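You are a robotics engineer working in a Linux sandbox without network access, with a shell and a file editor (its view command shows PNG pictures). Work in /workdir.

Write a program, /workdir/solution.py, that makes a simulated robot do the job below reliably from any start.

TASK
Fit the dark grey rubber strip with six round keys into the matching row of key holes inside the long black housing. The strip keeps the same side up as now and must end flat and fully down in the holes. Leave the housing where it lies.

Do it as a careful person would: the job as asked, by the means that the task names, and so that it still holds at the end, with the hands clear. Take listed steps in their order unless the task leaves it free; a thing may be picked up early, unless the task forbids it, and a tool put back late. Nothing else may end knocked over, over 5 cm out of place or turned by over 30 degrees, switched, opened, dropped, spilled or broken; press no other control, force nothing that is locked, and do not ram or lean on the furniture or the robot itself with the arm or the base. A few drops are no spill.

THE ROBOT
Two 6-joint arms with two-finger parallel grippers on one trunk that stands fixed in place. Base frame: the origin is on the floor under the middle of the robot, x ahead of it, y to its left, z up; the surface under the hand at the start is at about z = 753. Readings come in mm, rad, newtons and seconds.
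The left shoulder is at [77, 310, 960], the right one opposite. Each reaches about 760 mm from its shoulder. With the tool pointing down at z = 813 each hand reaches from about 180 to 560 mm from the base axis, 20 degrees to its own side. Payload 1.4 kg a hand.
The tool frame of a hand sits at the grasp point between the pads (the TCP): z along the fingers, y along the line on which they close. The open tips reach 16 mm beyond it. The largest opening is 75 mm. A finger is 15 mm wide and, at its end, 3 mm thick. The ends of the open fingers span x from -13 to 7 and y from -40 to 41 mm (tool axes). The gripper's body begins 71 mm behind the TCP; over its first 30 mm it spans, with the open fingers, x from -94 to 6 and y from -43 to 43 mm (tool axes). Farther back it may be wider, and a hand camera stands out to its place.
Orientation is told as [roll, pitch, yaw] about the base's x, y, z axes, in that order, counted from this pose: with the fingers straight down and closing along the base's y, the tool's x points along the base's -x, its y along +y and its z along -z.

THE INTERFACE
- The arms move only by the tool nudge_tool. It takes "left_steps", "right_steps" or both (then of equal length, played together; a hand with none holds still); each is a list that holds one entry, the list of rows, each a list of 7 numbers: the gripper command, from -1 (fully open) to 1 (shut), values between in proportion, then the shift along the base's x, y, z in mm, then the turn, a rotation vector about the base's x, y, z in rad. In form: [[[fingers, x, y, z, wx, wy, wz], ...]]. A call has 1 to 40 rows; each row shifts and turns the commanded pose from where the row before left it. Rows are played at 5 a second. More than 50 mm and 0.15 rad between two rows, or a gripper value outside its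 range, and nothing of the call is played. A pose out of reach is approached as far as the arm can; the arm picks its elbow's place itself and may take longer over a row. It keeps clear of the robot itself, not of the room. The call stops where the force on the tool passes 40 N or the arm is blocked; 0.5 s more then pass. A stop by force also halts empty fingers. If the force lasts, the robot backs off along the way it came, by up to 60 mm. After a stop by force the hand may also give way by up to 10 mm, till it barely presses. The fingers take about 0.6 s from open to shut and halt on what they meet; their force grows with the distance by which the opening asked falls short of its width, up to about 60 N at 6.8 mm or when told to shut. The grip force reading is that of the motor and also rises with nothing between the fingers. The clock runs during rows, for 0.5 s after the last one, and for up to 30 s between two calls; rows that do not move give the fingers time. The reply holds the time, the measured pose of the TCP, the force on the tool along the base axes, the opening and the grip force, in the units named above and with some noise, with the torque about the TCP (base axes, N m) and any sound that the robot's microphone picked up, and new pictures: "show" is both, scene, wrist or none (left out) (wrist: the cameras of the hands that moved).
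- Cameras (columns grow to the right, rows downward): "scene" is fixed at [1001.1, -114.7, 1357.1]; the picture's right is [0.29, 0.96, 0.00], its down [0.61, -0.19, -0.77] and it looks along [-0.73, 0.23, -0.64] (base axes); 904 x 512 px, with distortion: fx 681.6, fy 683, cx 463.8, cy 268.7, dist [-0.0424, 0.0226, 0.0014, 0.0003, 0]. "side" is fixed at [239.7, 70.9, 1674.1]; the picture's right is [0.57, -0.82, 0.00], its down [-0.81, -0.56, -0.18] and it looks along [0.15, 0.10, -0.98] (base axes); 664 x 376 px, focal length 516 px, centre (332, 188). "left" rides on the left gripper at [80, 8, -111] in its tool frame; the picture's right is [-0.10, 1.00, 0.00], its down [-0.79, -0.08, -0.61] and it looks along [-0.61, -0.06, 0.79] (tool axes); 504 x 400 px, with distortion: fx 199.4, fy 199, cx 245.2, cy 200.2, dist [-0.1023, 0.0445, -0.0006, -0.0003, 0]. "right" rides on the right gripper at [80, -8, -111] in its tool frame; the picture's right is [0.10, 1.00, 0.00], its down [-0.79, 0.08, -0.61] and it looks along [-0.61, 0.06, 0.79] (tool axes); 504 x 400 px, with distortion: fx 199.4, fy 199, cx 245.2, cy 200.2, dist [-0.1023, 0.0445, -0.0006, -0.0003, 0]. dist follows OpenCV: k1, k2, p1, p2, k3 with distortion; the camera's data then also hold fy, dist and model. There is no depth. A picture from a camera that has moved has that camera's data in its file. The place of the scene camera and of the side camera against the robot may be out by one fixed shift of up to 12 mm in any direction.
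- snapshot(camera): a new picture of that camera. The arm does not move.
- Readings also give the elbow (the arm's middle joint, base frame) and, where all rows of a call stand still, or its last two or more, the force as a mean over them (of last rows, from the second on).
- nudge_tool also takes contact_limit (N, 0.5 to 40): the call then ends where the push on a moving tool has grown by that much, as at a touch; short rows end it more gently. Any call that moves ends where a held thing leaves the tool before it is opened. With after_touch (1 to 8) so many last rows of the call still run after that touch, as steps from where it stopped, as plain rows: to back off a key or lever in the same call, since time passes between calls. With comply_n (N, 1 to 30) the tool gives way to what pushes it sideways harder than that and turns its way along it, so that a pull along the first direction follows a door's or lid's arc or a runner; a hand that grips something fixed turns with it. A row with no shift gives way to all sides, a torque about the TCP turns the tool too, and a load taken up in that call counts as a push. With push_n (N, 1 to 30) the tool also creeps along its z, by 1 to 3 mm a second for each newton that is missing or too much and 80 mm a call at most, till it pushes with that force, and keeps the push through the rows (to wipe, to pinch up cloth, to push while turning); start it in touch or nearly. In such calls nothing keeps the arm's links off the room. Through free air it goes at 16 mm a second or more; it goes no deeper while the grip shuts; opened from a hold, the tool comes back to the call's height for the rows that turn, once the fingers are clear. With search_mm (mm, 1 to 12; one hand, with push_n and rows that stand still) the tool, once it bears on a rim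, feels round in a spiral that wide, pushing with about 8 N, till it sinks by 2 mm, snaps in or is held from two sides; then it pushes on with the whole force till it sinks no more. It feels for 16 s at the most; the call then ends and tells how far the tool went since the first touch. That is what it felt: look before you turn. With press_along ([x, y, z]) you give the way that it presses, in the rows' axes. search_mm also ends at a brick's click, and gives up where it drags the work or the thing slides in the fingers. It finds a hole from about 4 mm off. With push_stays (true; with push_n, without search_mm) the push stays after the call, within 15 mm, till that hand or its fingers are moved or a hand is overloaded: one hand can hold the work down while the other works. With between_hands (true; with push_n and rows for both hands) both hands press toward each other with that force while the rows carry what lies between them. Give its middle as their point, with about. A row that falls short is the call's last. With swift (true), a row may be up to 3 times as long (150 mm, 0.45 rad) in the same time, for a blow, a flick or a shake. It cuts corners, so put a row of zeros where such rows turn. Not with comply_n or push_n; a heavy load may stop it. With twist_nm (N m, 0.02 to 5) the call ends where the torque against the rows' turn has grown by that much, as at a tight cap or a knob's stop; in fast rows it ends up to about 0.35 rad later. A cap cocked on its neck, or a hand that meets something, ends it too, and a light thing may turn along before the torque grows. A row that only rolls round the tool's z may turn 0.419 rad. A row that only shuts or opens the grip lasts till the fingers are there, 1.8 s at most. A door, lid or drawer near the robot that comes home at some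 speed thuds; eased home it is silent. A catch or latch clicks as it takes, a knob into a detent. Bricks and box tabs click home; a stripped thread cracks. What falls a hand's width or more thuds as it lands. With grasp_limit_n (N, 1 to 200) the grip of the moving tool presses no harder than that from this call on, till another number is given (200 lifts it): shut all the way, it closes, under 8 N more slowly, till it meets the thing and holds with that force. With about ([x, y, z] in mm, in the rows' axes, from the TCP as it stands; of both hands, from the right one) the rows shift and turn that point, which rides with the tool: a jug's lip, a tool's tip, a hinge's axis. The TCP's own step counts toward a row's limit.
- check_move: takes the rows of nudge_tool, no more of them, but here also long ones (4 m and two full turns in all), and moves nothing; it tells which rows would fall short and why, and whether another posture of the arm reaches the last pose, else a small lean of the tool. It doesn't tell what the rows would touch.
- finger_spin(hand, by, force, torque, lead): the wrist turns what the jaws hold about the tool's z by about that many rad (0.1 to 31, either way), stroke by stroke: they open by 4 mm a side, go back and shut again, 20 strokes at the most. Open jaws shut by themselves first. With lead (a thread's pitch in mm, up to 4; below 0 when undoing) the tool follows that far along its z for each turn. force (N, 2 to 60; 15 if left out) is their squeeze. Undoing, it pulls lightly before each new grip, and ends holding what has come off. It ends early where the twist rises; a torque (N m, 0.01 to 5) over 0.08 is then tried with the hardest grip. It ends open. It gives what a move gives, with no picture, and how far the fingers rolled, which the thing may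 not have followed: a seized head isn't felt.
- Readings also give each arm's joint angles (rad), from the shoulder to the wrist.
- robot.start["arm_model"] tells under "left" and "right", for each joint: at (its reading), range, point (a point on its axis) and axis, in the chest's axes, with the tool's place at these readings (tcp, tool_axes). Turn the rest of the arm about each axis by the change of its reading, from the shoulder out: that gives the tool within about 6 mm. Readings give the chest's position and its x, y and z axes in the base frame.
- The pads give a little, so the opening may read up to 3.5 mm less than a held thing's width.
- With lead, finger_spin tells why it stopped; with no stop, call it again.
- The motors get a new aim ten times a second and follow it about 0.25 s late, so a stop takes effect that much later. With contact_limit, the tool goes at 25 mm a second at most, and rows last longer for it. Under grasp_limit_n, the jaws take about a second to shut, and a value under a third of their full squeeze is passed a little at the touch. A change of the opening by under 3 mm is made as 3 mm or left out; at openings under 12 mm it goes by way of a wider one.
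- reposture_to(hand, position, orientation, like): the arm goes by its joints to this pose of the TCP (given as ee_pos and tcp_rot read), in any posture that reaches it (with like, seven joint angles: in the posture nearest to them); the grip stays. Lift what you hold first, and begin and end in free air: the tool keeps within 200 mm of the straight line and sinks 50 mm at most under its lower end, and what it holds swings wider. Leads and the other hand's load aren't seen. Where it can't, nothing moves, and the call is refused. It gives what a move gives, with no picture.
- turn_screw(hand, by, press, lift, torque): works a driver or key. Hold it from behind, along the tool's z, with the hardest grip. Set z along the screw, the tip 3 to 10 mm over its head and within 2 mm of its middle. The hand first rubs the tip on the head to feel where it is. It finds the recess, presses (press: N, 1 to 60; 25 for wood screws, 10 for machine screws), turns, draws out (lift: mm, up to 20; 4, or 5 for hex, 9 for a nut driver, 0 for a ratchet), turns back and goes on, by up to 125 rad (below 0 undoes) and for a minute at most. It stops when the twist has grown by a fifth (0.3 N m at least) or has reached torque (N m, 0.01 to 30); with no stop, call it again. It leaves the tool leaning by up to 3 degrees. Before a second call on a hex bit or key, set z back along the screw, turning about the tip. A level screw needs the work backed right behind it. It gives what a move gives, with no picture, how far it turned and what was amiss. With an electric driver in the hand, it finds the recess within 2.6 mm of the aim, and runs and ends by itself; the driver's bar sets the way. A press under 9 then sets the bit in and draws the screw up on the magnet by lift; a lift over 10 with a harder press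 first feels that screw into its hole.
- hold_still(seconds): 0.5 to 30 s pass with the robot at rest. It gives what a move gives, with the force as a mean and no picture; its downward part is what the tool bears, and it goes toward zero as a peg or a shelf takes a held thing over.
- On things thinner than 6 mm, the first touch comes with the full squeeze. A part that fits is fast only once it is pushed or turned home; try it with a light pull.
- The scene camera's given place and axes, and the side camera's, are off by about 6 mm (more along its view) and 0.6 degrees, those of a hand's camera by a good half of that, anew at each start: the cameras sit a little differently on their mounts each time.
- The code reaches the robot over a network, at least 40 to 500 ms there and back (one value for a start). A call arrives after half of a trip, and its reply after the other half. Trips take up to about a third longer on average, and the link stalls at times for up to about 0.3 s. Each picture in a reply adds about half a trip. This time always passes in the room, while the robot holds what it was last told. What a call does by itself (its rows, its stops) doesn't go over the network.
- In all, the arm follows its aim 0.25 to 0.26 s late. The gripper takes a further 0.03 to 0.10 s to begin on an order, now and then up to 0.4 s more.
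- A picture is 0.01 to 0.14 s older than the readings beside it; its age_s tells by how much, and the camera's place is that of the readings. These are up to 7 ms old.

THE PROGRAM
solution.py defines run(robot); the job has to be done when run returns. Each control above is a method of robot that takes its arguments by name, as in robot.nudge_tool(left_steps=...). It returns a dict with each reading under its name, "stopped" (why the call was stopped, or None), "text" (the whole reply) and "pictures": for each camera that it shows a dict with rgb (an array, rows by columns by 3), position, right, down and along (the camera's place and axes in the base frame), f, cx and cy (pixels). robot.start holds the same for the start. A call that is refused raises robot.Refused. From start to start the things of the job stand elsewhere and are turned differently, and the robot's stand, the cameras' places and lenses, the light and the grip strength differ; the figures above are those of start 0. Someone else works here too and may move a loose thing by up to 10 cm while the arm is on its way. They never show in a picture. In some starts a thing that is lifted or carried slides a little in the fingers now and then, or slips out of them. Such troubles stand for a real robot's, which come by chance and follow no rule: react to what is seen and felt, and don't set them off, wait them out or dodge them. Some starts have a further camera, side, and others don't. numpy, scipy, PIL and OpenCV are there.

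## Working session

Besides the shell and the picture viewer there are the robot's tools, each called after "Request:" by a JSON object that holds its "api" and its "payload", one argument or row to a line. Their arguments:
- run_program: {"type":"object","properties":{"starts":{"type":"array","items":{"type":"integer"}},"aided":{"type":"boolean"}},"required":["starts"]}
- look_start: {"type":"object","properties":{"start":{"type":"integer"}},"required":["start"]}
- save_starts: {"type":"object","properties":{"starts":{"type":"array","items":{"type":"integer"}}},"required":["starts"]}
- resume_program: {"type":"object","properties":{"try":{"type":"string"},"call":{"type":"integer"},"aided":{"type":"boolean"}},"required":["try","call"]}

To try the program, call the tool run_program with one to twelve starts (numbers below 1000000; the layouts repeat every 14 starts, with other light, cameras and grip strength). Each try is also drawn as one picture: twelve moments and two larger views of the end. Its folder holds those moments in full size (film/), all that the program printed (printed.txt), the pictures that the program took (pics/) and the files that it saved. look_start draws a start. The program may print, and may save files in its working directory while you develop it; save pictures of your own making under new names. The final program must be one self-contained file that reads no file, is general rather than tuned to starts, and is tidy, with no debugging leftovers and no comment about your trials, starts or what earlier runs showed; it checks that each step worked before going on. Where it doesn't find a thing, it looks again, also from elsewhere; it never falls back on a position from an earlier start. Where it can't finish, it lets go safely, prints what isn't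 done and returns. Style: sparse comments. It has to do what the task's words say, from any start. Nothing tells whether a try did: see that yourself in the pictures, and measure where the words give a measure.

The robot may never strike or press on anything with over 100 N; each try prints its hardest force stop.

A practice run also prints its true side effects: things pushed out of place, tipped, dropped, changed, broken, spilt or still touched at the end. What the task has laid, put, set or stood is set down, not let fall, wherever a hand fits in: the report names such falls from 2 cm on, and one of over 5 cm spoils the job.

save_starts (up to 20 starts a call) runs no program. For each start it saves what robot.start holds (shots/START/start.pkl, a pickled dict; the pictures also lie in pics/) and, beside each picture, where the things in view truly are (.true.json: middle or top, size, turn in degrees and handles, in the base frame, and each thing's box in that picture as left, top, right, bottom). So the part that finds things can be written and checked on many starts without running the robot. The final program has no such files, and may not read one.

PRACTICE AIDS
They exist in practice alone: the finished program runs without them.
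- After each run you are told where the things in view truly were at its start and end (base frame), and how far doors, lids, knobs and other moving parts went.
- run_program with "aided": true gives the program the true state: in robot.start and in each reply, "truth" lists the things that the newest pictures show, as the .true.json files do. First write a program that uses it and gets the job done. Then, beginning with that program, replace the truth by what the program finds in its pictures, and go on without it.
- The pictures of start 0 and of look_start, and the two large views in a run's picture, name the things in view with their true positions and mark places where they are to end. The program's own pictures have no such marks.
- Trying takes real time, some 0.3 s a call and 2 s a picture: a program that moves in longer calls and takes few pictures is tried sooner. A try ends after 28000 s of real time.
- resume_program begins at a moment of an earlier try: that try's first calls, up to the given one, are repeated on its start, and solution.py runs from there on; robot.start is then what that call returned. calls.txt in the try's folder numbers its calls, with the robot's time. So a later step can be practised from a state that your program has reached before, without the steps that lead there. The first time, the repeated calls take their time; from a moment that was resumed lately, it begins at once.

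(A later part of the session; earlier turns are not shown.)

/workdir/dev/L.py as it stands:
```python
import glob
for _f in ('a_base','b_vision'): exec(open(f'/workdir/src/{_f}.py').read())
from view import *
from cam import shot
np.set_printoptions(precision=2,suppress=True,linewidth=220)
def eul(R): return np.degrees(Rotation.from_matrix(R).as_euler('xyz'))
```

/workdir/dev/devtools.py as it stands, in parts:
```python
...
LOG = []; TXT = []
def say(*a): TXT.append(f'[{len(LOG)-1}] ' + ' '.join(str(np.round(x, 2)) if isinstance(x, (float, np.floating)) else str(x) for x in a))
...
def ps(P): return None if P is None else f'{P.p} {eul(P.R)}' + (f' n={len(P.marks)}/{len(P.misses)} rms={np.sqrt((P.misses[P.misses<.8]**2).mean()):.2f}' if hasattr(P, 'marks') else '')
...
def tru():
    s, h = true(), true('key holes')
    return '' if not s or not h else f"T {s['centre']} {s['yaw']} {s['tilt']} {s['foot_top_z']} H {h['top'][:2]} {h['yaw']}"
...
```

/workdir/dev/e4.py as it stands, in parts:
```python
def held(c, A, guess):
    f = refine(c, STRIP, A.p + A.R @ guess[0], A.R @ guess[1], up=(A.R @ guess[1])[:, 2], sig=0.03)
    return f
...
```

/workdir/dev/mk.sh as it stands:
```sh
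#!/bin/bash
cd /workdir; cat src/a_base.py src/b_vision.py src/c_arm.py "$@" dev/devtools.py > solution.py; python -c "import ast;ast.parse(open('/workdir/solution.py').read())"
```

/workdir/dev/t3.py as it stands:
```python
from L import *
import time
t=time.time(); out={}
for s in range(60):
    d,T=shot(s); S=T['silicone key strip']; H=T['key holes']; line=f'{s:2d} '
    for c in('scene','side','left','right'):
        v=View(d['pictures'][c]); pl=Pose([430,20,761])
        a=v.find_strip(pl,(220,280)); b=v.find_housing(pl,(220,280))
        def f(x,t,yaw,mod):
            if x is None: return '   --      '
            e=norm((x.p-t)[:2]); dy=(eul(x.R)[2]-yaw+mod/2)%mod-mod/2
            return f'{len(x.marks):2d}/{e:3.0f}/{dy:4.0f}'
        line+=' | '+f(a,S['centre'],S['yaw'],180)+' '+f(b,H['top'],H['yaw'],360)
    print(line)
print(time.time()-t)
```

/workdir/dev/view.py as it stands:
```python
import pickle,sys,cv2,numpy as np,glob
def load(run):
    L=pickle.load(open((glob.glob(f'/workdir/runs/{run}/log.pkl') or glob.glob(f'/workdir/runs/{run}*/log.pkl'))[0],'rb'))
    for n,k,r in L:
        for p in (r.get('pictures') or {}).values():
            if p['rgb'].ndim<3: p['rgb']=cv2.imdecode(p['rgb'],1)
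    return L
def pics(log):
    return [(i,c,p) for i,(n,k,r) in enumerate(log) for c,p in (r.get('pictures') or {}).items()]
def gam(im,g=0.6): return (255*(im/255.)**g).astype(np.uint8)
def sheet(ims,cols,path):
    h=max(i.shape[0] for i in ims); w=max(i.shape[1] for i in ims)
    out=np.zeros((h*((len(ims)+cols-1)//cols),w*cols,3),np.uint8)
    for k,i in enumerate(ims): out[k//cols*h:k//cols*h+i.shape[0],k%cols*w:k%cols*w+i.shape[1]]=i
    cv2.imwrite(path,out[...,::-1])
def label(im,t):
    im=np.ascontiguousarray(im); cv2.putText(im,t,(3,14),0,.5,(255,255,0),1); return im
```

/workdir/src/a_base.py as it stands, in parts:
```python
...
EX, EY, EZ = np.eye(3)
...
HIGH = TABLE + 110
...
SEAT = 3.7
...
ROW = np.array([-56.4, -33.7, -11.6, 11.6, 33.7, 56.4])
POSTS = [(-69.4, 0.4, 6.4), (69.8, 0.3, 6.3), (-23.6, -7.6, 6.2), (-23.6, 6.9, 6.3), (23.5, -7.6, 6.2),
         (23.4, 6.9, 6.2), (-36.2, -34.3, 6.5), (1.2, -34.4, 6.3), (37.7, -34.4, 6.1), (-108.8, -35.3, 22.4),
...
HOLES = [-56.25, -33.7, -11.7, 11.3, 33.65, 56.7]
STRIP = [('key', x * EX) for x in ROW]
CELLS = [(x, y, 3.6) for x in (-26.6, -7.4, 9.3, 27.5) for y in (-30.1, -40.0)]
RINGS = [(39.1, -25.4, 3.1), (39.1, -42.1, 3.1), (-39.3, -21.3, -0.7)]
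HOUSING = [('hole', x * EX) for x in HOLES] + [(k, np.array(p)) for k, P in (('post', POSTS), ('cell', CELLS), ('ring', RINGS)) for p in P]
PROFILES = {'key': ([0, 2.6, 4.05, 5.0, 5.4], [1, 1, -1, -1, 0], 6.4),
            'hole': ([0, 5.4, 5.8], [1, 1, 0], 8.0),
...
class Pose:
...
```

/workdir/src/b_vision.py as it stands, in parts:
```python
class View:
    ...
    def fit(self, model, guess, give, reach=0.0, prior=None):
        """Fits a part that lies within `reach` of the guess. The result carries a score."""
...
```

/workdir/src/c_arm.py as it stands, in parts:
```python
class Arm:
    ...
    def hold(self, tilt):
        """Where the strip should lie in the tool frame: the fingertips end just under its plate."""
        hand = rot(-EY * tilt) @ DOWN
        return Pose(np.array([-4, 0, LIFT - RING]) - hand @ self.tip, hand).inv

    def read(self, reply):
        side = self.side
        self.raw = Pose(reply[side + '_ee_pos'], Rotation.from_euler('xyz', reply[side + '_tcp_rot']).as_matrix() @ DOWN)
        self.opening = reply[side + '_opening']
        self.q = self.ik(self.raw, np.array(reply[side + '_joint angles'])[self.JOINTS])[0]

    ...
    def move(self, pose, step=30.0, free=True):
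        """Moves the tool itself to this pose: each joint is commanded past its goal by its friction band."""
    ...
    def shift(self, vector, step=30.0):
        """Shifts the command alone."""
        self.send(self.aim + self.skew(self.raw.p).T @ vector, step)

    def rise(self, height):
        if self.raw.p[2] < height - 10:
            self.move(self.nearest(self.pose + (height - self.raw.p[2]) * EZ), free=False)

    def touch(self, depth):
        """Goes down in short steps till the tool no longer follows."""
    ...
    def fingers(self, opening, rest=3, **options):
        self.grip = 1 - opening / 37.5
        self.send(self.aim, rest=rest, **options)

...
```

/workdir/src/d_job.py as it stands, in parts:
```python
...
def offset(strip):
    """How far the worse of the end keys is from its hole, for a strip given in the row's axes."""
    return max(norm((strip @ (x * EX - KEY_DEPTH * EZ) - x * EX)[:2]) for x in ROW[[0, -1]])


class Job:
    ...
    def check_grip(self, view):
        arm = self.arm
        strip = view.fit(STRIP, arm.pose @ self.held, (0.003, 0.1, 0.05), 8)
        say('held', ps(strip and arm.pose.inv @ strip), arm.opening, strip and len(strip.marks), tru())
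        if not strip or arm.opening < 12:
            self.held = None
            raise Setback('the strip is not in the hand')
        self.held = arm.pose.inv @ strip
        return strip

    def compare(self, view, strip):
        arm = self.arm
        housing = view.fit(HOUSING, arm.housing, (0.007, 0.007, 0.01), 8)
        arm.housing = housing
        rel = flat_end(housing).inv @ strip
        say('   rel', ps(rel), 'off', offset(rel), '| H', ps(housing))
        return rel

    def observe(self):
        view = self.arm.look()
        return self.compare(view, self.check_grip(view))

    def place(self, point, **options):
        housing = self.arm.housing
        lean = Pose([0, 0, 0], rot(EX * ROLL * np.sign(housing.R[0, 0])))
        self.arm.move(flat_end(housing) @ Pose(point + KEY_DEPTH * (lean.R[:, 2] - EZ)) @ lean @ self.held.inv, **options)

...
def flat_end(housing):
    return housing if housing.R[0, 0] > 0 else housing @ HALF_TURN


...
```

```bash
cd /workdir; python - <<'E'
p='src/a_base.py'; s=open(p).read()
i=s.index("POSTS = ["); j=s.index("STRIP = [")
s=s[:i]+'''HOLES = [(x, 0, 0) for x in (-56.3, -33.6, -11.7, 11.2, 33.6, 56.7)]
POSTS = [(-69.5, 0.4, 6.3), (69.8, 0.3, 6.3), (-23.5, -7.6, 6.3), (-23.5, 6.9, 6.3), (23.5, -7.6, 6.3),
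         (23.4, 6.9, 6.3), (-36.1, -34.3, 6.5), (1.3, -34.4, 6.4), (37.6, -34.4, 6.2), (-108.8, -35.4, 22.4),
         (-57.3, -35.4, 22.4), (108.3, -38.6, 20.1), (-110.8, 6.6, 19.4), (-80.6, 6.5, 21.5), (80.0, 4.4, 21.3)]
'''+s[j:]
i=s.index("HOUSING = ["); j=s.index("PROFILES")
s=s[:i]+'''HOUSING = [(kind, np.array(mark, float)) for kind, marks in
           (('hole', HOLES), ('post', POSTS), ('cell', CELLS), ('ring', RINGS)) for mark in marks]
'''+s[j:]
open(p,'w').write(s)
E
cd dev; python t3.py | cut -c1-110 | tail -62; python - <<'E'
from L import *
L=load('018_start1'); P=pics(L)
d={i:p for i,c,p in P}
print(sorted(d))
ims=[label(gam(cv2.resize(d[i]['rgb'][100:400,80:420],None,fx=2,fy=2,interpolation=cv2.INTER_CUBIC)),str(i)) for i in (7,31,49,51)]
sheet(ims,2,'/tmp/a.png')
E
```

```text
 0  |  6/ 10/  -1 23/  8/  -0 |  6/  6/   0 30/  5/   0 |    --          --       |  6/ 18/  -2 22/ 15/  -2
 1  |  6/ 13/  -0 25/ 11/   0 |  6/  9/  -0 29/  8/   0 |  6/ 21/  -5 13/ 31/  -5 |  6/ 23/   6 24/ 10/   7
 2  |  6/  6/   0 26/ 15/  -0 |  6/  6/  -1 14/  6/   0 |  6/  7/   1 17/ 10/   2 |  6/ 13/  -8 20/  9/  -5
 3  |  6/  8/   0 27/  6/   1 |  6/  4/  -0 22/  3/   0 |    --       21/ 10/   3 |  6/ 23/   4 19/ 16/   4
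 4  |  6/  8/  -2 25/  5/  -1 |  6/  8/  -0 21/  9/  -0 |  6/ 10/   1 24/ 18/   1 |    --       22/  2/  -1
 5  |  6/ 29/  -1 27/ 20/   0 |  6/ 16/   0 15/ 16/   1 |  6/  7/   5    --       |    --       19/ 26/   3
 6  |  6/ 11/   1 28/  9/   0 |  5/ 12/   0 21/ 11/   0 |  6/ 21/  -1    --       |    --       24/ 16/   0
 7  |  5/ 20/   1 23/ 17/  -0 |  6/  8/  -1 25/  8/  -0 |    --       16/  8/  -0 |  6/  6/  -2 25/  6/  -1
 8  |  6/ 13/  -1 31/ 15/  -0 |  6/  6/   1 30/  9/  -0 |  6/ 10/   1 15/ 11/   1 |  6/ 10/  -0 15/  7/  -1
 9  |  6/  1/   2 21/ 16/   0 |  6/  9/   0 31/ 12/   0 |  6/ 25/   2 22/ 28/   2 |  6/ 18/   2 23/ 13/   4
10  |  6/ 16/   1 27/  7/   0 |    --       28/ 14/   0 |  6/ 11/  -2    --       |    --       23/ 11/  -7
11  |  6/ 19/  -0 25/  5/   0 |  6/ 15/   0 27/ 14/  -0 |  6/ 16/  -1 17/ 23/  -2 |  6/  8/   0 20/  3/   0
12  |  6/ 16/  -0 18/ 17/   0 |  6/ 16/   0 29/ 16/   0 |    --          --       |    --       12/ 20/   1
13  |  6/ 27/   1 25/ 13/  -0 |    --       19/  7/  -0 |  6/  6/  -2 14/ 10/  -3 |  6/  7/   1 18/  4/  -1
14  |  6/  8/  -0 29/ 15/   0 |  6/  7/  -0 30/  6/  -0 |    --          --       |    --       15/ 17/  -2
15  |  6/  6/  -1 28/ 15/   1 |  6/ 16/  -0 26/ 16/   0 |  6/ 12/  -6 21/ 24/  -5 |  6/ 29/   6 18/ 17/   7
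16  |  6/ 11/   0 25/  8/   1 |  6/  4/  -0 12/  5/   1 |  6/ 12/   1 13/ 18/   2 |  5/ 13/  -7 24/ 12/  -5
17  |  6/ 34/   0 30/ 21/   0 |  6/ 18/  -1 20/ 18/   1 |    --       14/ 39/   3 |    --       17/ 25/   4
18  |  6/ 18/  -2 25/ 17/  -2 |  6/  3/  -1 30/  4/  -1 |    --       24/ 18/   1 |    --       24/  2/  -1
19  |  6/ 19/  -1 28/  8/  -1 |  6/  7/   0 28/  6/  -0 |  5/ 22/   4    --       |  5/ 23/   2 19/ 25/   1
20  |  6/  5/   0 24/ 14/   0 |  6/ 10/  -0 20/ 11/   0 |  6/ 22/  -1 15/ 24/  -0 |    --       22/ 10/   0
21  |  6/ 27/   0 30/ 26/  -0 |  6/ 15/  -1 32/ 17/   0 |    --       19/  3/  -0 |  5/ 10/  -1 21/  8/  -1
22  |  6/  8/   0 25/ 10/  -0 |    --       28/  7/  -0 |  6/  8/   2 16/  9/   1 |  6/  6/  -0 22/  4/  -0
23  |  6/  3/   2 28/ 14/   1 |  6/  4/   0 32/  5/   0 |  6/ 21/   1 17/ 25/   1 |  6/ 19/   2 23/ 14/   3
24  |  6/ 20/   1 25/ 21/   0 |  5/  4/  -1 29/  6/   1 |  6/ 17/  -1    --       |    --       13/ 16/  -7
25  |  6/ 22/  -1 24/  6/  -0 |  6/ 13/   1 27/ 13/   0 |  6/ 23/  -1 16/ 27/  -2 |  6/  7/   0 21/  5/   0
26  |  6/ 25/  -1 18/ 17/  -0 |  6/ 14/   1 18/ 13/   0 |    --          --       |    --       13/ 17/   0
27  |  6/ 19/   1 27/ 12/   0 |  6/  9/   0 20/ 10/  -0 |  6/  9/  -3 17/  2/  -4 |  6/ 10/   1 19/  6/  -1
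28  |  6/ 17/  -0 28/ 30/   0 |  6/ 14/  -0 29/ 15/  -0 |    --          --       |    --       20/ 19/  -2
29  |  6/  9/  -1 29/  5/   0 |  6/ 11/  -0 26/ 12/   0 |  6/ 17/  -5 15/ 24/  -5 |  5/ 43/   6 17/ 11/   7
30  |  6/ 17/   0 22/ 19/  -0 |  6/ 16/  -0 22/ 15/   1 |    --          --       |  5/  9/  -7 23/ 11/  -5
31  |  6/ 15/  -2 28/ 11/   0 |  6/  4/  -1 24/  3/   0 |    --          --       |  6/ 31/   4 17/ 23/   4
32  |  5/ 42/  -3    --       |  6/ 11/   0 27/ 11/  -0 |    --          --       |    --       15/  2/  -2
33  |  6/ 11/  -1 31/ 10/   0 |  6/  6/   1 25/  7/   1 |    --          --       |  6/ 20/   4    --      
34  |  6/ 12/  -0 26/  3/   0 |  6/ 13/   0 26/ 14/   0 |  5/ 30/  -2    --       |    --       17/ 20/  -0
35  |  5/ 29/   0 26/ 24/   0 |  6/  9/  -1 26/  7/   0 |    --          --       |  6/ 10/  -1 22/ 15/  -1
36  |  6/ 16/  -1 25/  6/  -0 |  6/  7/   1 28/  6/  -0 |    --          --       |    --       19/  5/  -0
37  |  6/ 17/   1 21/  9/   1 |  6/  1/   0 26/  1/   1 |  6/ 13/   2    --       |  6/ 14/   2 22/  9/   4
38  |  6/ 26/   1 28/ 14/  -0 |  6/ 12/  -1 28/ 12/  -1 |  5/ 15/  -1    --       |    --       24/ 10/  -8
39  |  6/ 28/   0 23/ 20/   0 |  6/  3/   0 31/  4/  -0 |  6/ 28/  -1 17/ 31/  -2 |  6/  7/   1    --      
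40  |  6/  6/   2 31/  7/   1 |  6/ 13/   0 30/ 14/   0 |    --       16/ 22/   3 |  5/ 25/   1 11/ 17/   1
41  |  6/  9/   1 28/ 13/  -0 |  5/ 13/   1 29/ 15/  -0 |  6/ 15/  -3 17/ 13/  -4 |  6/ 12/   1 20/ 12/  -1
42  |  6/  8/   1 18/  1/   1 |  6/ 13/   1 22/ 13/   1 |    --          --       |    --       17/ 12/  -2
43  |  6/ 15/  -2 25/ 20/  -0 |  6/ 11/  -0 22/ 10/   0 |  6/ 19/  -5 17/ 27/  -5 |  6/ 32/   6 19/ 17/   7
44  |  6/ 12/   0 31/ 16/   0 |  6/  7/  -0 24/  6/   1 |  6/  2/   0    --       |  6/ 12/  -9 20/  6/  -5
45  |  6/ 10/   0 27/  5/   0 |  6/  2/   0 24/  2/   0 |  6/  7/   2 12/  8/   2 |  6/ 28/   4 17/ 19/   4
46  |  6/  9/  -1 26/  2/  -1 |  6/ 13/   0 23/ 14/  -0 |  6/ 12/   1 24/ 21/   1 |    --       26/  2/  -1
47  |  6/ 39/  -2 28/ 33/  -0 |  6/  4/   0 19/  5/  -1 |    --          --       |  6/ 20/   4 16/ 22/   2
48  |  6/  8/   1 32/ 12/   1 |  6/ 11/   1 19/  9/   0 |  6/ 25/  -1 16/ 26/  -1 |    --       16/ 17/   0
49  |  6/ 17/  -1    --       |  6/  6/  -1 15/  7/   0 |    --       22/  7/  -1 |    --       20/ 19/  -2
50  |  6/  5/  -2 29/ 15/   0 |  6/ 11/   0 29/ 13/  -0 |  6/ 14/   2 16/ 14/   1 |    --       19/  4/  -0
51  |  6/  3/   1 25/ 12/   1 |  6/  9/   0 32/  9/   0 |  6/ 26/   2 21/ 31/   1 |  5/ 33/   2 19/  7/   3
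52  |  6/ 17/   0 31/ 18/  -0 |    --       18/ 12/   0 |  5/ 19/   0    --       |    --       18/ 10/  -7
53  |  6/  7/   1 29/  6/  -0 |  6/ 12/   0 15/ 13/  -0 |  6/ 10/  -1 26/ 15/  -2 |  6/  9/  -0 23/  5/   0
54  |  6/ 19/   2 27/  5/  -0 |  6/  9/   1 31/ 11/   0 |  6/ 10/   3    --       |  6/  2/   1 17/ 17/   0
55  |  6/ 23/  -0 28/ 23/  -0 |  6/ 10/   1 28/  9/  -0 |  6/  5/  -3 18/  9/  -4 |  6/ 11/   1 24/  9/  -1
56  |  6/ 16/  -1 26/  4/   0 |  6/ 12/   0 22/ 12/   0 |    --          --       |    --          --      
57  |  6/  2/   1 28/ 11/   0 |  6/  5/  -0 30/  6/   1 |    --       19/ 24/  -6 |  6/ 28/   6 20/ 20/   7
58  |  6/  8/  -0 31/  2/   0 |  6/ 16/  -1 27/ 15/   0 |  6/ 12/   1    --       |  6/ 14/  -7 24/  8/  -5
59  |  6/ 30/   1 19/ 16/   1 |  6/  6/  -0 30/  6/   1 |    --       17/  9/   3 |  6/ 23/   4 19/ 14/   4
335.8070297241211
[0, 1, 2, 5, 7, 10, 12, 14, 22, 24, 26, 28, 31, 33, 35, 37, 39, 41, 43, 45, 47, 49, 51, 53, 55, 57]
```

View /tmp/a.png

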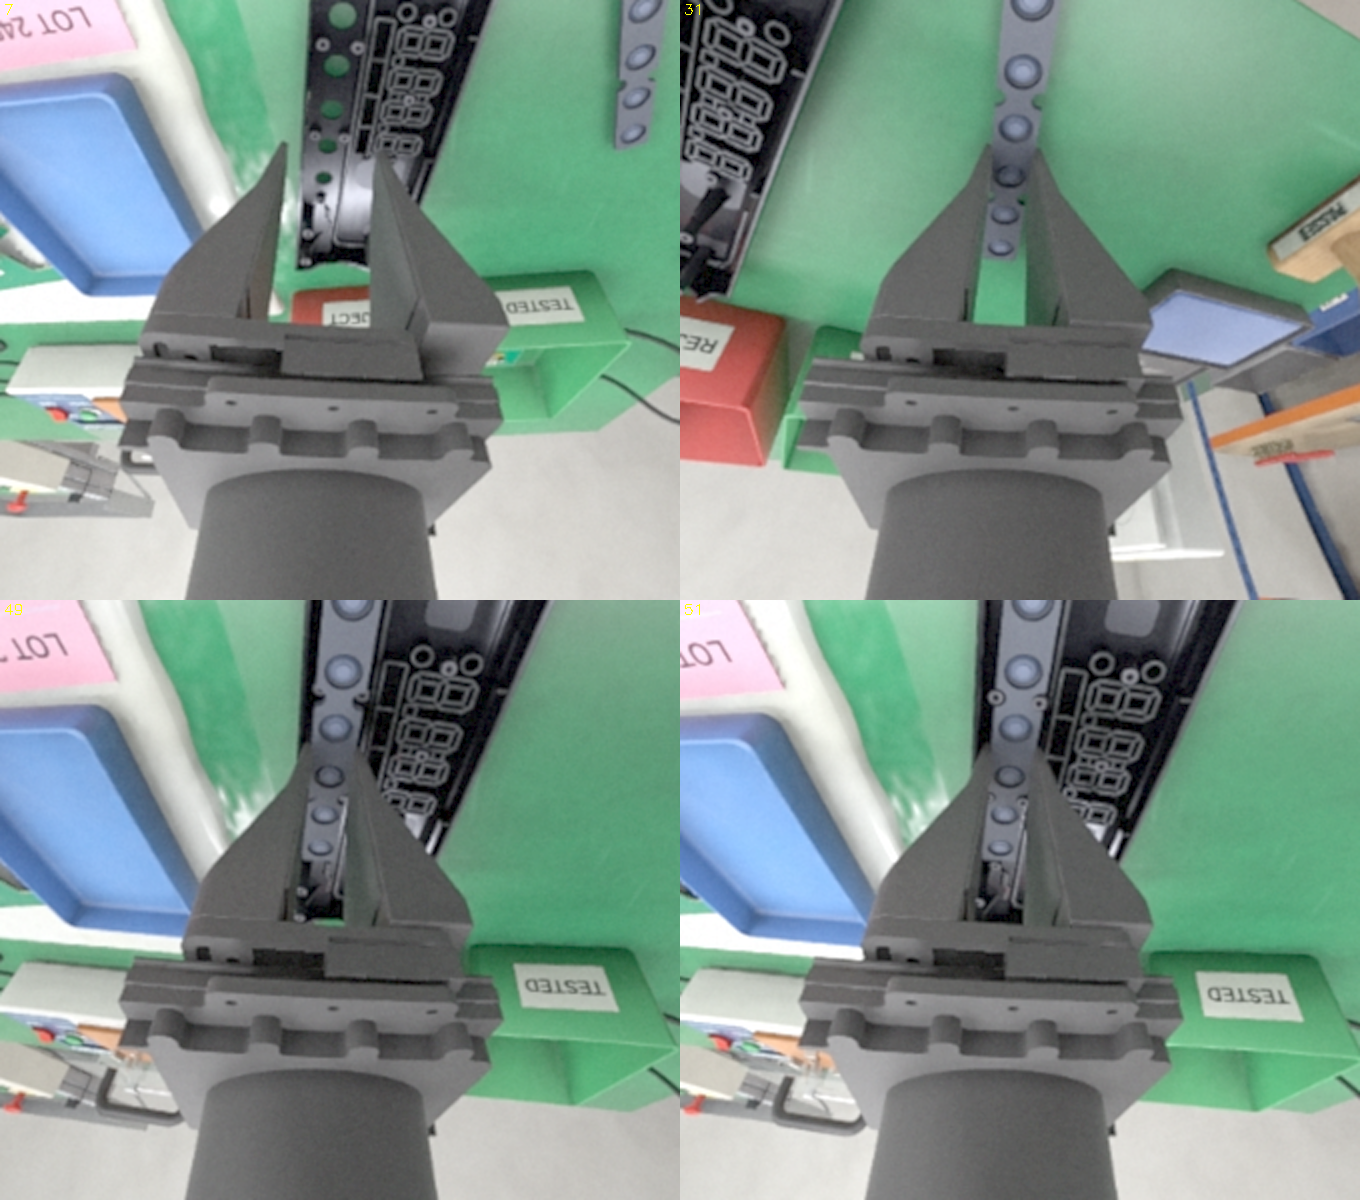

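```bash
cd /workdir; cat > dev/x3.py <<'E'

def insert(self, tilt):
    arm = self.arm
    for n in (20, 30, 40, 200):
        arm.fingers(0, rest=5, grasp_limit_n=n)
        say('force', n, arm.opening, LOG[-1][2][arm.side + '_gripper_force'])
    self.check_grip(arm.look())
    self.place([0, 25, SEAT + 38], step=20)
    self.observe()
    for height, tolerance in ((35, 3), (18, 1.0), (9, 0.7)):
        for _ in range(5):
            self.place([0, 0, SEAT + height], step=10)
            if offset(self.observe()) < tolerance:
                break
    for _ in range(4):
        self.place([0, 0, SEAT - 2], step=4, free=False)
        if self.observe().p[2] < 6:
            break
    strip = arm.pose @ self.held
    arm.fingers(16.9)
    say('opening', arm.opening)
    def look(strip):
        view = arm.look()
        strip = view.fit(STRIP, Pose(strip.p, flat_end(arm.housing).R), (0.003, 0.1, 0.05), 8)
        self.compare(view, strip)
        say(tru(), arm.raw.p, arm.opening, ps(strip))
        return strip
    strip = look(strip)
    for z in (4, 6, 15):
        arm.move(arm.pose + z * EZ, step=4, free=False)
        strip = look(strip)
    arm.fingers(34)
    strip = look(strip)
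    arm.tip[1] = self.held.p[1]
    arm.fingers(0, grasp_limit_n=10)
    arm.move(strip @ arm.hold(tilt).inv + 8 * EZ)
    arm.touch(15)
    say('pressed', strip.inv @ (arm.pose @ arm.tip), LOG[-1][2][arm.side + '_force'])
    arm.look(); say(tru())
    arm.shift(-15 * EZ, 5)
    say('pressed', strip.inv @ (arm.pose @ arm.tip), LOG[-1][2][arm.side + '_force'])
    arm.look(); say(tru())
    arm.shift(15 * EZ, 10)
    arm.move(arm.pose + 20 * EZ, step=6, free=False)
    arm.fingers(34)
    strip = look(strip)
    arm.rise(HIGH)
Job.insert = insert
E
sed -i 's/if not strip or arm.opening < 12:/if not strip or arm.opening < 11:/; s/(0.007, 0.007, 0.01), 8)/(0.03, 0.01, 0.02), 8)/' src/d_job.py
dev/mk.sh src/d_job.py dev/x3.py
```

```text
(no output)
```

Request:
{"api": "run_program", "payload": {
  "starts": [1,11],
  "aided": true
}}

```text
start 1: the program ran to its end; ended at 79 s after 67 calls; force stops 0; side effects: keys is still touched; picture: runs/019_start1/film.png
truly, at the start (base frame, mm): silicone key strip middle [423.0, 28.0, 757.0], turned 18.0 degrees; key holes top [435.0, -105.0, 755.0], turned 167.0 degrees; lot card middle [366.0, -250.0, 761.0], turned -90.0 degrees; panel housing middle [440.0, -84.0, 768.0], turned 167.0 degrees; key strip tray middle [490.0, -250.0, 771.0], turned -92.0 degrees; inspection stamp middle [400.0, 185.0, 792.0], turned 0.0 degrees; circuit board middle [414.0, -407.0, 793.0], turned -135.0 degrees; circuit board middle [461.0, -396.0, 765.0], turned -149.0 degrees; circuit board middle [429.0, -399.0, 766.0], turned -105.0 degrees; circuit board middle [473.0, -404.0, 784.0], turned -115.0 degrees; circuit board middle [416.0, -426.0, 783.0], turned -93.0 degrees; circuit board middle [496.0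, -401.0, 772.0], turned 94.0 degrees; circuit board middle [443.0, -449.0, 774.0], turned -126.0 degrees; circuit board middle [549.0, -396.0, 771.0], turned -84.0 degrees; circuit board middle [478.0, -469.0, 774.0], turned -139.0 degrees; ink pad middle [535.0, 192.0, 761.0], turned -90.0 degrees
truly, at the end (base frame, mm): silicone key strip middle [436.0, -104.0, 783.0], turned -12.0 degrees; key holes top [435.0, -105.0, 755.0], turned 167.0 degrees; panel housing middle [439.0, -85.0, 768.0], turned 167.0 degrees; key strip tray middle [490.0, -250.0, 771.0], turned -92.0 degrees; lot card middle [366.0, -250.0, 761.0], turned -90.0 degrees; red reject bin middle [700.0, -105.0, 783.0], turned -89.0 degrees; circuit board middle [699.0, -106.0, 762.0], turned 3.0 degrees; green tested bin middle [700.0, 20.0, 783.0], turned -91.0 degrees; inspection stamp middle [400.0, 185.0, 792.0], turned 0.0 degrees; circuit board middle [701.0, 20.0, 762.0], turned -3.0 degrees; circuit board middle [461.0, -396.0, 765.0], turned -149.0 degrees; circuit board middle [496.0, -401.0, 772.0], turned 94.0 degrees; circuit board middle [429.0, -399.0, 766.0], turned -105.0 degrees; ink pad middle [535.0, 192.0, 761.0], turned -90.0 degrees; circuit board middle [473.0, -404.0, 784.0], turned -115.0 degrees; circuit board middle [414.0, -407.0, 793.0], turned -135.0 degrees
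CRASH

start 11: the program ran to its end; ended at 116 s after 83 calls; force stops 0; side effects: none; picture: runs/019_start11/film.png
truly, at the start (base frame, mm): silicone key strip middle [343.0, 102.0, 757.0], turned 25.0 degrees; key holes top [420.0, 12.0, 755.0], turned 0.0 degrees; inspection stamp middle [350.0, 235.0, 792.0], turned 0.0 degrees; lot card middle [316.0, -200.0, 761.0], turned -90.0 degrees; ink pad middle [485.0, 242.0, 761.0], turned -90.0 degrees; panel housing middle [420.0, -9.0, 768.0], turned 0.0 degrees; key strip tray middle [440.0, -200.0, 771.0], turned -92.0 degrees; tester mains plug middle [645.0, 288.0, 819.0], turned 0.0 degrees; circuit board middle [364.0, -357.0, 793.0], turned -135.0 degrees; circuit board middle [379.0, -349.0, 766.0], turned -105.0 degrees; circuit board middle [411.0, -346.0, 765.0], turned -149.0 degrees; circuit board middle [366.0, -376.0, 783.0], turned -93.0 degrees; circuit board middle [423.0, -354.0, 784.0], turned -115.0 degrees; circuit board middle [446.0, -351.0, 772.0], turned 94.0 degrees; circuit board middle [393.0, -399.0, 774.0], turned -126.0 degrees; green tested bin middle [650.0, 70.0, 783.0], turned -91.0 degrees
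truly, at the end (base frame, mm): silicone key strip middle [421.0, 12.0, 760.0], turned 0.0 degrees; key holes top [420.0, 12.0, 755.0], turned 0.0 degrees; panel housing middle [420.0, -9.0, 768.0], turned 0.0 degrees; circuit board middle [364.0, -357.0, 793.0], turned -135.0 degrees; circuit board middle [366.0, -376.0, 783.0], turned -93.0 degrees; key strip tray middle [440.0, -200.0, 771.0], turned -92.0 degrees; circuit board middle [393.0, -399.0, 774.0], turned -126.0 degrees; circuit board middle [379.0, -349.0, 766.0], turned -105.0 degrees; lot card middle [316.0, -200.0, 761.0], turned -90.0 degrees; red reject bin middle [650.0, -55.0, 783.0], turned -89.0 degrees; circuit board middle [402.0, -423.0, 776.0], turned -39.0 degrees; green tested bin middle [650.0, 70.0, 783.0], turned -91.0 degrees; inspection stamp middle [350.0, 235.0, 792.0], turned 0.0 degrees; circuit board middle [423.0, -354.0, 784.0], turned -115.0 degrees; circuit board middle [428.0, -419.0, 774.0], turned -139.0 degrees; circuit board middle [411.0, -346.0, 765.0], turned -149.0 degrees
```

```bash
cd /workdir; for s in 1 11; do grep -v '^\[[0-9]*\] strip' runs/019_start$s/log.txt | cut -c1-220 | sed -n '6,200p' | grep -v '^  '; done
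```

```text
[7] lean [ 0.13 -1.28  0.  ]
[22] touch [-1.1 -1.7 -2.3 -2.7 -0.7 -0.1 -0.1 -0.2]
[23] tip [ 7.91 -0.02 22.28]
[25] miss [-2.48 -3.3  -2.49]
[27] miss [2.22 0.97 0.42]
[27] before [431.7  31.  777.7] [ 5.65 -1.   18.96]
[28] relaxed [430.9  30.7 775.5]
[29] shut [430.9  30.1 775.5]
[30] held [ 4.72  0.27 16.07] [ 179.98   -7.66 -179.84] 15.6 5 T [422.0, 29.0, 758.0] 18.0 0 [753.0, 762.0] H [435.0, -105.0] 167.0
[32] held [ 4.55 -0.05 16.3 ] [ 179.97   -7.45 -179.78] 15.6 6 T [421.0, 28.0, 792.0] 18.0 1 [787.0, 797.0] H [435.0, -105.0] 167.0
[33] force 20 15.3 17.4
[34] force 30 15.1 28.7
[35] force 40 15.1 35.9
[36] force 200 14.8 60.1
[37] held [ 4.43  0.29 16.4 ] [ 179.97   -7.36 -179.8 ] 14.8 6 T [421.0, 28.0, 793.0] 18.0 0 [789.0, 798.0] H [435.0, -105.0] 167.0
[39] held [ 4.57  0.39 16.45] [ 179.97   -7.4  -179.78] 14.8 6 T [435.0, -77.0, 793.0] -13.0 6 [788.0, 798.0] H [435.0, -105.0] 167.0
[39]    rel [-7.06 26.98 36.96] [-5.28 -0.23  0.14] off 27.39 | H [ 441.74 -108.75  755.98] [  0.31  -0.53 173.61] n=13/13 rms=0.19
[41] held [ 4.73  0.3  16.55] [ 179.98   -7.36 -179.86] 14.8 6 T [438.0, -105.0, 792.0] -13.0 6 [787.0, 798.0] H [435.0, -105.0] 167.0
[41]    rel [ 2.99  0.38 36.27] [-6.3  -0.03  0.26] off 3.07 | H [ 437.8  -108.9   756.04] [ -0.19  -0.63 173.63] n=16/16 rms=0.17
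[43] held [ 4.38  0.21 16.36] [ 179.96   -7.46 -179.72] 14.8 6 T [435.0, -106.0, 793.0] -13.0 6 [788.0, 799.0] H [435.0, -105.0] 167.0
[43]    rel [-0.34 -0.81 37.07] [-5.86  0.12 -0.23] off 1.78 | H [ 437.73 -107.87  756.13] [ -0.16  -0.64 173.63] n=15/15 rms=0.08
[45] held [ 4.6   0.36 16.5 ] [ 179.96   -7.47 -179.68] 14.8 6 T [435.0, -103.0, 779.0] -13.0 5 [774.0, 785.0] H [435.0, -105.0] 167.0
[45]    rel [-0.42  1.5  22.54] [-5.09 -0.1  -0.27] off 1.22 | H [ 437.05 -106.35  755.88] [  0.26  -0.72 173.9 ] n=16/16 rms=0.15
[47] held [ 4.88  0.58 16.07] [ 179.96   -7.7  -179.68] 14.8 6 T [434.0, -104.0, 777.0] -13.0 6 [771.0, 783.0] H [435.0, -105.0] 167.0
[47]    rel [-1.25  0.68 20.87] [-6.15  0.58 -0.  ] off 1.32 | H [ 436.93 -106.47  755.82] [ -0.16  -0.58 173.93] n=16/16 rms=0.16
[49] held [ 4.73  0.65 16.16] [ 179.98   -7.67 -179.82] 14.8 6 T [435.0, -104.0, 776.0] -13.0 6 [770.0, 781.0] H [435.0, -105.0] 167.0
[49]    rel [-0.62  0.79 19.3 ] [-5.71  0.29  0.31] off 0.77 | H [ 437.82 -107.23  756.1 ] [ -0.06  -0.51 173.86] n=16/16 rms=0.18
[51] held [ 4.42  0.71 16.23] [ 179.97   -7.73 -179.76] 14.8 6 T [435.0, -104.0, 768.0] -13.0 6 [763.0, 774.0] H [435.0, -105.0] 167.0
[51]    rel [-0.64  0.52 12.14] [-5.66  0.07 -0.07] off 0.69 | H [ 437.58 -106.7   755.91] [  0.09  -0.57 173.87] n=16/16 rms=0.22
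[53] held [ 4.46  0.63 16.61] [ 179.97   -7.63 -179.8 ] 14.8 6 T [435.0, -105.0, 764.0] -13.0 6 [758.0, 769.0] H [435.0, -105.0] 167.0
[53]    rel [-0.03  0.45  6.75] [-5.68 -0.2  -0.13] off 0.37 | H [ 437.55 -106.82  755.84] [  0.18  -0.62 173.84] n=15/15 rms=0.27
[55] held [ 4.53  0.6  16.55] [ 179.98   -7.75 -179.81] 14.8 6 T [435.0, -104.0, 764.0] -13.0 6 [758.0, 769.0] H [435.0, -105.0] 167.0
[55]    rel [-0.11  0.45  6.96] [-5.72 -0.01 -0.13] off 0.4 | H [ 437.71 -106.83  755.78] [  0.14  -0.67 173.85] n=15/16 rms=0.18
[57] held [ 4.3   0.31 16.5 ] [ 179.97   -7.74 -179.74] 14.8 6 T [435.0, -104.0, 764.0] -13.0 6 [758.0, 769.0] H [435.0, -104.0] 167.0
[57]    rel [-0.03  0.45  6.87] [-5.65  0.03 -0.01] off 0.25 | H [ 437.4  -106.55  756.  ] [  0.22  -0.72 173.94] n=15/16 rms=0.18
[59] held [ 4.4   0.33 16.51] [ 179.96   -7.75 -179.73] 14.8 6 T [435.0, -104.0, 764.0] -13.0 6 [758.0, 769.0] H [435.0, -104.0] 167.0
[59]    rel [-0.03  0.47  6.83] [-5.65  0.04 -0.02] off 0.24 | H [ 437.39 -106.54  756.  ] [  0.22  -0.72 173.94] n=15/16 rms=0.18
[60] opening 15.6
[61]    rel [-0.55  0.11  3.83] [-0.17 -0.19  0.34] off 0.68 | H [ 437.08 -107.47  755.8 ] [  0.05  -0.78 173.9 ] n=16/16 rms=0.22
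[61] T [435.0, -105.0, 760.0] -13.0 0 [755.0, 764.0] H [435.0, -106.0] 167.0 [ 439.5 -105.5  779.9] 15.6 [ 436.6  -107.3   759.64] [-0.22  0.6  -5.76] n=6/6 rms=0.19
[63]    rel [-0.6   0.66  6.72] [ 0.18 -0.01  0.38] off 1.21 | H [ 437.14 -107.68  756.57] [  0.23  -0.62 173.92] n=16/16 rms=0.30
[63] T [435.0, -105.0, 763.0] -12.0 1 [758.0, 768.0] H [435.0, -105.0] 167.0 [ 440.  -104.7  783.8] 15.6 [ 436.69 -106.94  763.29] [-0.05  0.61 -5.71] n=6/6 rms=0.19
[65]    rel [-0.28  1.09 11.77] [-0.1   0.04  0.31] off 1.41 | H [ 437.37 -107.52  756.52] [  0.13  -0.6  173.97] n=15/15 rms=0.25
[65] T [435.0, -105.0, 768.0] -12.0 1 [763.0, 773.0] H [435.0, -105.0] 167.0 [ 440.5 -104.7  788.8] 15.6 [ 437.33 -106.39  768.3 ] [-0.23  0.64 -5.72] n=6/6 rms=0.21
[67] Traceback (most recent call last):
ValueError: matmul: Input operand 0 does not have enough dimensions (has 0, gufunc core with signature (n?,k),(k,m?)->(n?,m?) requires 1)

[7] lean [2.89 3.29 0.07]
[25] touch [-0.7 -3.4 -2.1 -1.5 -1.1 -2.2 -2.1 -1.  -0.1 -0.2 -0.2]
[26] tip [ 6.86  0.   15.01]
[28] miss [ 0.19 -1.44  0.1 ]
[28] before [336.6  90.6 778.9] [ 2.55  1.44 11.67]
[29] relaxed [337.4  90.5 778.6]
[30] shut [337.3  91.2 778.7]
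[31] held [ 2.74 -0.46 12.  ] [ 179.93   -7.62 -179.49] 15.4 5 T [344.0, 100.0, 758.0] 25.0 3 [753.0, 762.0] H [420.0, 12.0] 0.0
[33] held [ 3.36 -0.59 12.82] [ 179.96   -8.12 -179.68] 15.2 5 T [345.0, 99.0, 798.0] 25.0 1 [793.0, 802.0] H [420.0, 12.0] 0.0
[34] force 20 15.0 19.0
[35] force 30 15.0 29.3
[36] force 40 14.7 49.9
[37] force 200 14.7 49.9
[38] held [ 3.02 -0.76 13.31] [ 179.96   -7.72 -179.72] 14.7 5 T [345.0, 99.0, 799.0] 25.0 2 [794.0, 804.0] H [420.0, 12.0] 0.0
[40] held [ 3.34 -0.95 13.08] [ 179.94   -8.   -179.56] 14.7 6 T [421.0, 38.0, 799.0] 0.0 5 [794.0, 804.0] H [420.0, 12.0] 0.0
[40]    rel [ 0.55 25.35 43.43] [ 5.71 -0.11 -0.34] off 26.39 | H [410.55   2.6  764.19] [ 0.13  0.48 -2.72] n=22/22 rms=0.31
[42] held [ 3.61 -0.71 12.78] [ 179.95   -8.06 -179.64] 14.7 6 T [419.0, 11.0, 794.0] 0.0 5 [789.0, 799.0] H [420.0, 12.0] 0.0
[42]    rel [-1.35 -1.68 38.09] [ 5.95 -0.24 -0.29] off 1.81 | H [411.12   2.32 764.54] [-0.18  0.69 -2.68] n=14/15 rms=0.14
[44] held [ 3.65 -0.93 12.59] [ 179.94   -8.35 -179.58] 14.7 6 T [419.0, 10.0, 776.0] 0.0 4 [771.0, 781.0] H [420.0, 12.0] 0.0
[44]    rel [-1.71 -2.13 19.86] [5.18 0.21 0.  ] off 2.3 | H [412.84   3.5  764.94] [ 0.2   0.45 -2.43] n=15/15 rms=0.11
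[46] held [ 3.92 -0.93 12.59] [ 179.94   -8.16 -179.59] 14.7 6 T [420.0, 12.0, 776.0] 0.0 5 [771.0, 781.0] H [420.0, 12.0] 0.0
[46]    rel [-0.4  -0.28 19.8 ] [5.92 0.03 0.2 ] off 0.76 | H [412.52   3.73 764.96] [ 0.14  0.39 -2.43] n=15/15 rms=0.18
[48] held [ 3.38 -0.99 12.6 ] [ 179.95   -8.2  -179.65] 14.7 6 T [421.0, 12.0, 768.0] 0.0 5 [763.0, 773.0] H [420.0, 12.0] 0.0
[48]    rel [ 0.94 -0.69 11.85] [ 5.45 -0.11  0.14] off 0.96 | H [412.7    3.57 765.19] [ 0.33  0.46 -2.47] n=14/14 rms=0.09
[50] held [ 3.52 -0.69 12.61] [ 179.95   -8.2  -179.64] 14.7 6 T [421.0, 13.0, 768.0] 0.0 5 [763.0, 773.0] H [420.0, 12.0] 0.0
[50]    rel [ 0.48  0.35 11.57] [ 5.8   0.16 -0.1 ] off 1.24 | H [411.44   2.34 765.26] [ 0.36  0.45 -2.68] n=13/13 rms=0.08
[52] held [ 3.82 -0.76 12.15] [ 179.95   -8.31 -179.65] 14.7 6 T [419.0, 14.0, 769.0] 1.0 5 [764.0, 774.0] H [420.0, 12.0] 0.0
[52]    rel [-0.92  0.93 12.52] [5.65 0.15 0.39] off 2.21 | H [411.47   2.07 766.6 ] [ 0.4   0.41 -2.72] n=13/13 rms=0.10
[54] held [ 3.87 -0.87 12.84] [ 179.96   -8.15 -179.67] 14.7 6 T [420.0, 13.0, 770.0] 0.0 5 [765.0, 775.0] H [420.0, 12.0] 0.0
[54]    rel [ 0.02  0.28 13.87] [6.03 0.06 0.25] off 1.26 | H [411.16   2.26 764.87] [ 0.25  0.46 -2.7 ] n=14/14 rms=0.07
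[56] held [ 3.83 -0.69 12.49] [ 179.96   -8.2  -179.68] 14.7 6 T [420.0, 12.0, 769.0] 0.0 5 [764.0, 775.0] H [420.0, 12.0] 0.0
[56]    rel [-0.48 -0.59 13.32] [ 5.74  0.21 -0.21] off 0.59 | H [411.07   2.02 765.3 ] [ 0.31  0.5  -2.72] n=13/13 rms=0.10
[58] held [ 3.54 -0.71 12.32] [ 179.97   -8.32 -179.79] 14.7 6 T [421.0, 11.0, 761.0] 0.0 5 [755.0, 766.0] H [420.0, 12.0] 0.0
[58]    rel [ 0.62 -1.25  4.25] [ 5.65  0.04 -0.08] off 0.89 | H [411.33   1.82 765.17] [ 0.4   0.37 -2.7 ] n=15/15 rms=0.20
[59] opening 15.4
[60]    rel [ 0.7  -0.42  3.44] [ 0.46 -0.02 -0.48] off 1.09 | H [411.47   2.03 764.93] [-0.06  0.45 -2.58] n=14/15 rms=0.21
[60] T [421.0, 12.0, 760.0] 0.0 0 [755.0, 764.0] H [420.0, 12.0] 0.0 [414.1   0.4 782.1] 15.4 [412.17   1.58 768.36] [ 0.4   0.44 -3.06] n=6/6 rms=0.22
[62]    rel [ 1.28 -0.09  2.59] [-0.24 -0.5  -0.53] off 1.48 | H [411.38   1.57 766.09] [ 0.18  0.36 -2.64] n=14/14 rms=0.18
[62] T [421.0, 12.0, 760.0] 0.0 0 [755.0, 764.0] H [420.0, 12.0] 0.0 [414.1  -0.7 786.6] 15.4 [412.67   1.42 768.68] [-0.06 -0.14 -3.17] n=6/6 rms=0.21
[64]    rel [ 0.97 -0.14  3.31] [ 0.17 -0.23 -0.53] off 1.18 | H [411.93   1.96 766.14] [ 0.02  0.34 -2.58] n=15/15 rms=0.19
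[64] T [421.0, 12.0, 760.0] 0.0 0 [755.0, 764.0] H [420.0, 12.0] 0.0 [415.6  -1.4 791.9] 15.4 [412.91   1.77 769.45] [ 0.18  0.11 -3.11] n=6/6 rms=0.16
[66]    rel [ 1.03 -0.09  3.07] [-0.08 -0.43 -0.41] off 1.19 | H [411.93   2.26 766.  ] [ 0.09  0.44 -2.63] n=16/16 rms=0.16
[66] T [421.0, 12.0, 760.0] 0.0 0 [755.0, 764.0] H [420.0, 12.0] 0.0 [416.4  -2.1 807. ] 15.4 [412.98   2.12 769.06] [ 0.01  0.01 -3.04] n=6/6 rms=0.12
[68]    rel [ 0.97 -0.15  3.16] [ 0.11 -0.26 -0.5 ] off 1.18 | H [412.06   2.26 765.64] [-0.01  0.22 -2.63] n=15/15 rms=0.25
[68] T [421.0, 12.0, 760.0] 0.0 0 [755.0, 764.0] H [420.0, 12.0] 0.0 [417.3  -2.8 808.4] 33.4 [413.03   2.07 768.79] [ 0.09 -0.04 -3.13] n=6/6 rms=0.15
[75] touch [-0.8 -1.6  0.1 -0.3 -0.5]
[75] pressed [-0.22 -3.23  0.52] [1.1, -2.3, -0.4]
[76] T [421.0, 12.0, 760.0] 0.0 0 [755.0, 764.0] H [420.0, 12.0] 0.0
[77] pressed [ 0.08 -4.26 -0.59] [1.3, -1.5, 5.6]
[78] T [421.0, 12.0, 760.0] 0.0 0 [755.0, 764.0] H [420.0, 12.0] 0.0
[82]    rel [ 1.   -0.26  3.01] [-0.24 -0.34 -0.43] off 1.26 | H [413.81   4.17 767.72] [ 0.23  0.07 -2.62] n=15/15 rms=0.16
[82] T [421.0, 12.0, 760.0] 0.0 0 [755.0, 764.0] H [420.0, 12.0] 0.0 [418.9  -2.4 806.6] 34.1 [414.8    3.85 770.73] [-0.01 -0.27 -3.05] n=6/6 rms=0.14
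```

```bash
cd /workdir; cat > dev/x4.py <<'E'

def check_grip(self, view):
    arm = self.arm
    g = lambda w: 1 - w / 37.5
    def rows(ws, **kw):
        r = self.robot.nudge_tool(**{arm.side + '_steps': [[[g(w)] + [0.0] * 6 for w in ws]]}, **kw)
        return r[arm.side + '_opening'], r[arm.side + '_gripper_force']
    for n in (200, 10):
        for seq in ([[16.5]*3], [[17.0]*3], [[17.3]*3], [[17.6]*3], [[17.9]*3], [[18.3]*3], [[17.0]], [[17.5]], [[17.0]*3, [17.1]*3, [16.9]*3], [[20, 16.8, 16.8]], [[19, 16.8, 16.8]], [[16, 16.4, 16.8, 17.2]],
                    [[20]*3, [16.8]*3], [[18.5]*3, [16.5]*3]):
            out = [rows([0] * 6, grasp_limit_n=n)]
            for ws in seq: out.append(rows(ws))
            out.append(rows([seq[-1][-1]] * 3))
            say('G', n, seq, out)
    raise KeyError
Job.check_grip = check_grip
E
dev/mk.sh src/d_job.py dev/x4.py
```

```text
(no output)
```

Request:
{"api": "run_program", "payload": {
  "starts": [11]
}}

```text
start 11: the program ran to its end; ended at 222 s after 143 calls; force stops 0; side effects: none; picture: runs/020_start11/film.png
truly, at the start (base frame, mm): silicone key strip middle [343.0, 102.0, 757.0], turned 25.0 degrees; key holes top [420.0, 12.0, 755.0], turned 0.0 degrees; inspection stamp middle [350.0, 235.0, 792.0], turned 0.0 degrees; lot card middle [316.0, -200.0, 761.0], turned -90.0 degrees; ink pad middle [485.0, 242.0, 761.0], turned -90.0 degrees; panel housing middle [420.0, -9.0, 768.0], turned 0.0 degrees; key strip tray middle [440.0, -200.0, 771.0], turned -92.0 degrees; tester mains plug middle [645.0, 288.0, 819.0], turned 0.0 degrees; circuit board middle [364.0, -357.0, 793.0], turned -135.0 degrees; circuit board middle [379.0, -349.0, 766.0], turned -105.0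 degrees; circuit board middle [411.0, -346.0, 765.0], turned -149.0 degrees; circuit board middle [366.0, -376.0, 783.0], turned -93.0 degrees; circuit board middle [423.0, -354.0, 784.0], turned -115.0 degrees; circuit board middle [446.0, -351.0, 772.0], turned 94.0 degrees; circuit board middle [393.0, -399.0, 774.0], turned -126.0 degrees; green tested bin middle [650.0, 70.0, 783.0], turned -91.0 degrees
truly, at the end (base frame, mm): silicone key strip middle [426.0, 67.0, 757.0], turned 19.0 degrees; key holes top [420.0, 12.0, 755.0], turned 0.0 degrees; panel housing middle [420.0, -9.0, 768.0], turned 0.0 degrees; ink pad middle [485.0, 242.0, 761.0], turned -90.0 degrees; inspection stamp middle [350.0, 235.0, 792.0], turned 0.0 degrees; circuit board middle [364.0, -357.0, 793.0], turned -135.0 degrees; circuit board middle [366.0, -376.0, 783.0], turned -93.0 degrees; green tested bin middle [650.0, 70.0, 783.0], turned -91.0 degrees; circuit board middle [651.0, 70.0, 762.0], turned -3.0 degrees; circuit board middle [393.0, -399.0, 774.0], turned -126.0 degrees; circuit board middle [379.0, -349.0, 766.0], turned -105.0 degrees; circuit board middle [402.0, -423.0, 776.0], turned -39.0 degrees; circuit board middle [423.0, -354.0, 784.0], turned -115.0 degrees; red reject bin middle [650.0, -55.0, 783.0], turned -89.0 degrees; circuit board middle [428.0, -419.0, 774.0], turned -139.0 degrees; circuit board middle [411.0, -346.0, 765.0], turned -149.0 degrees
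CRASH
```

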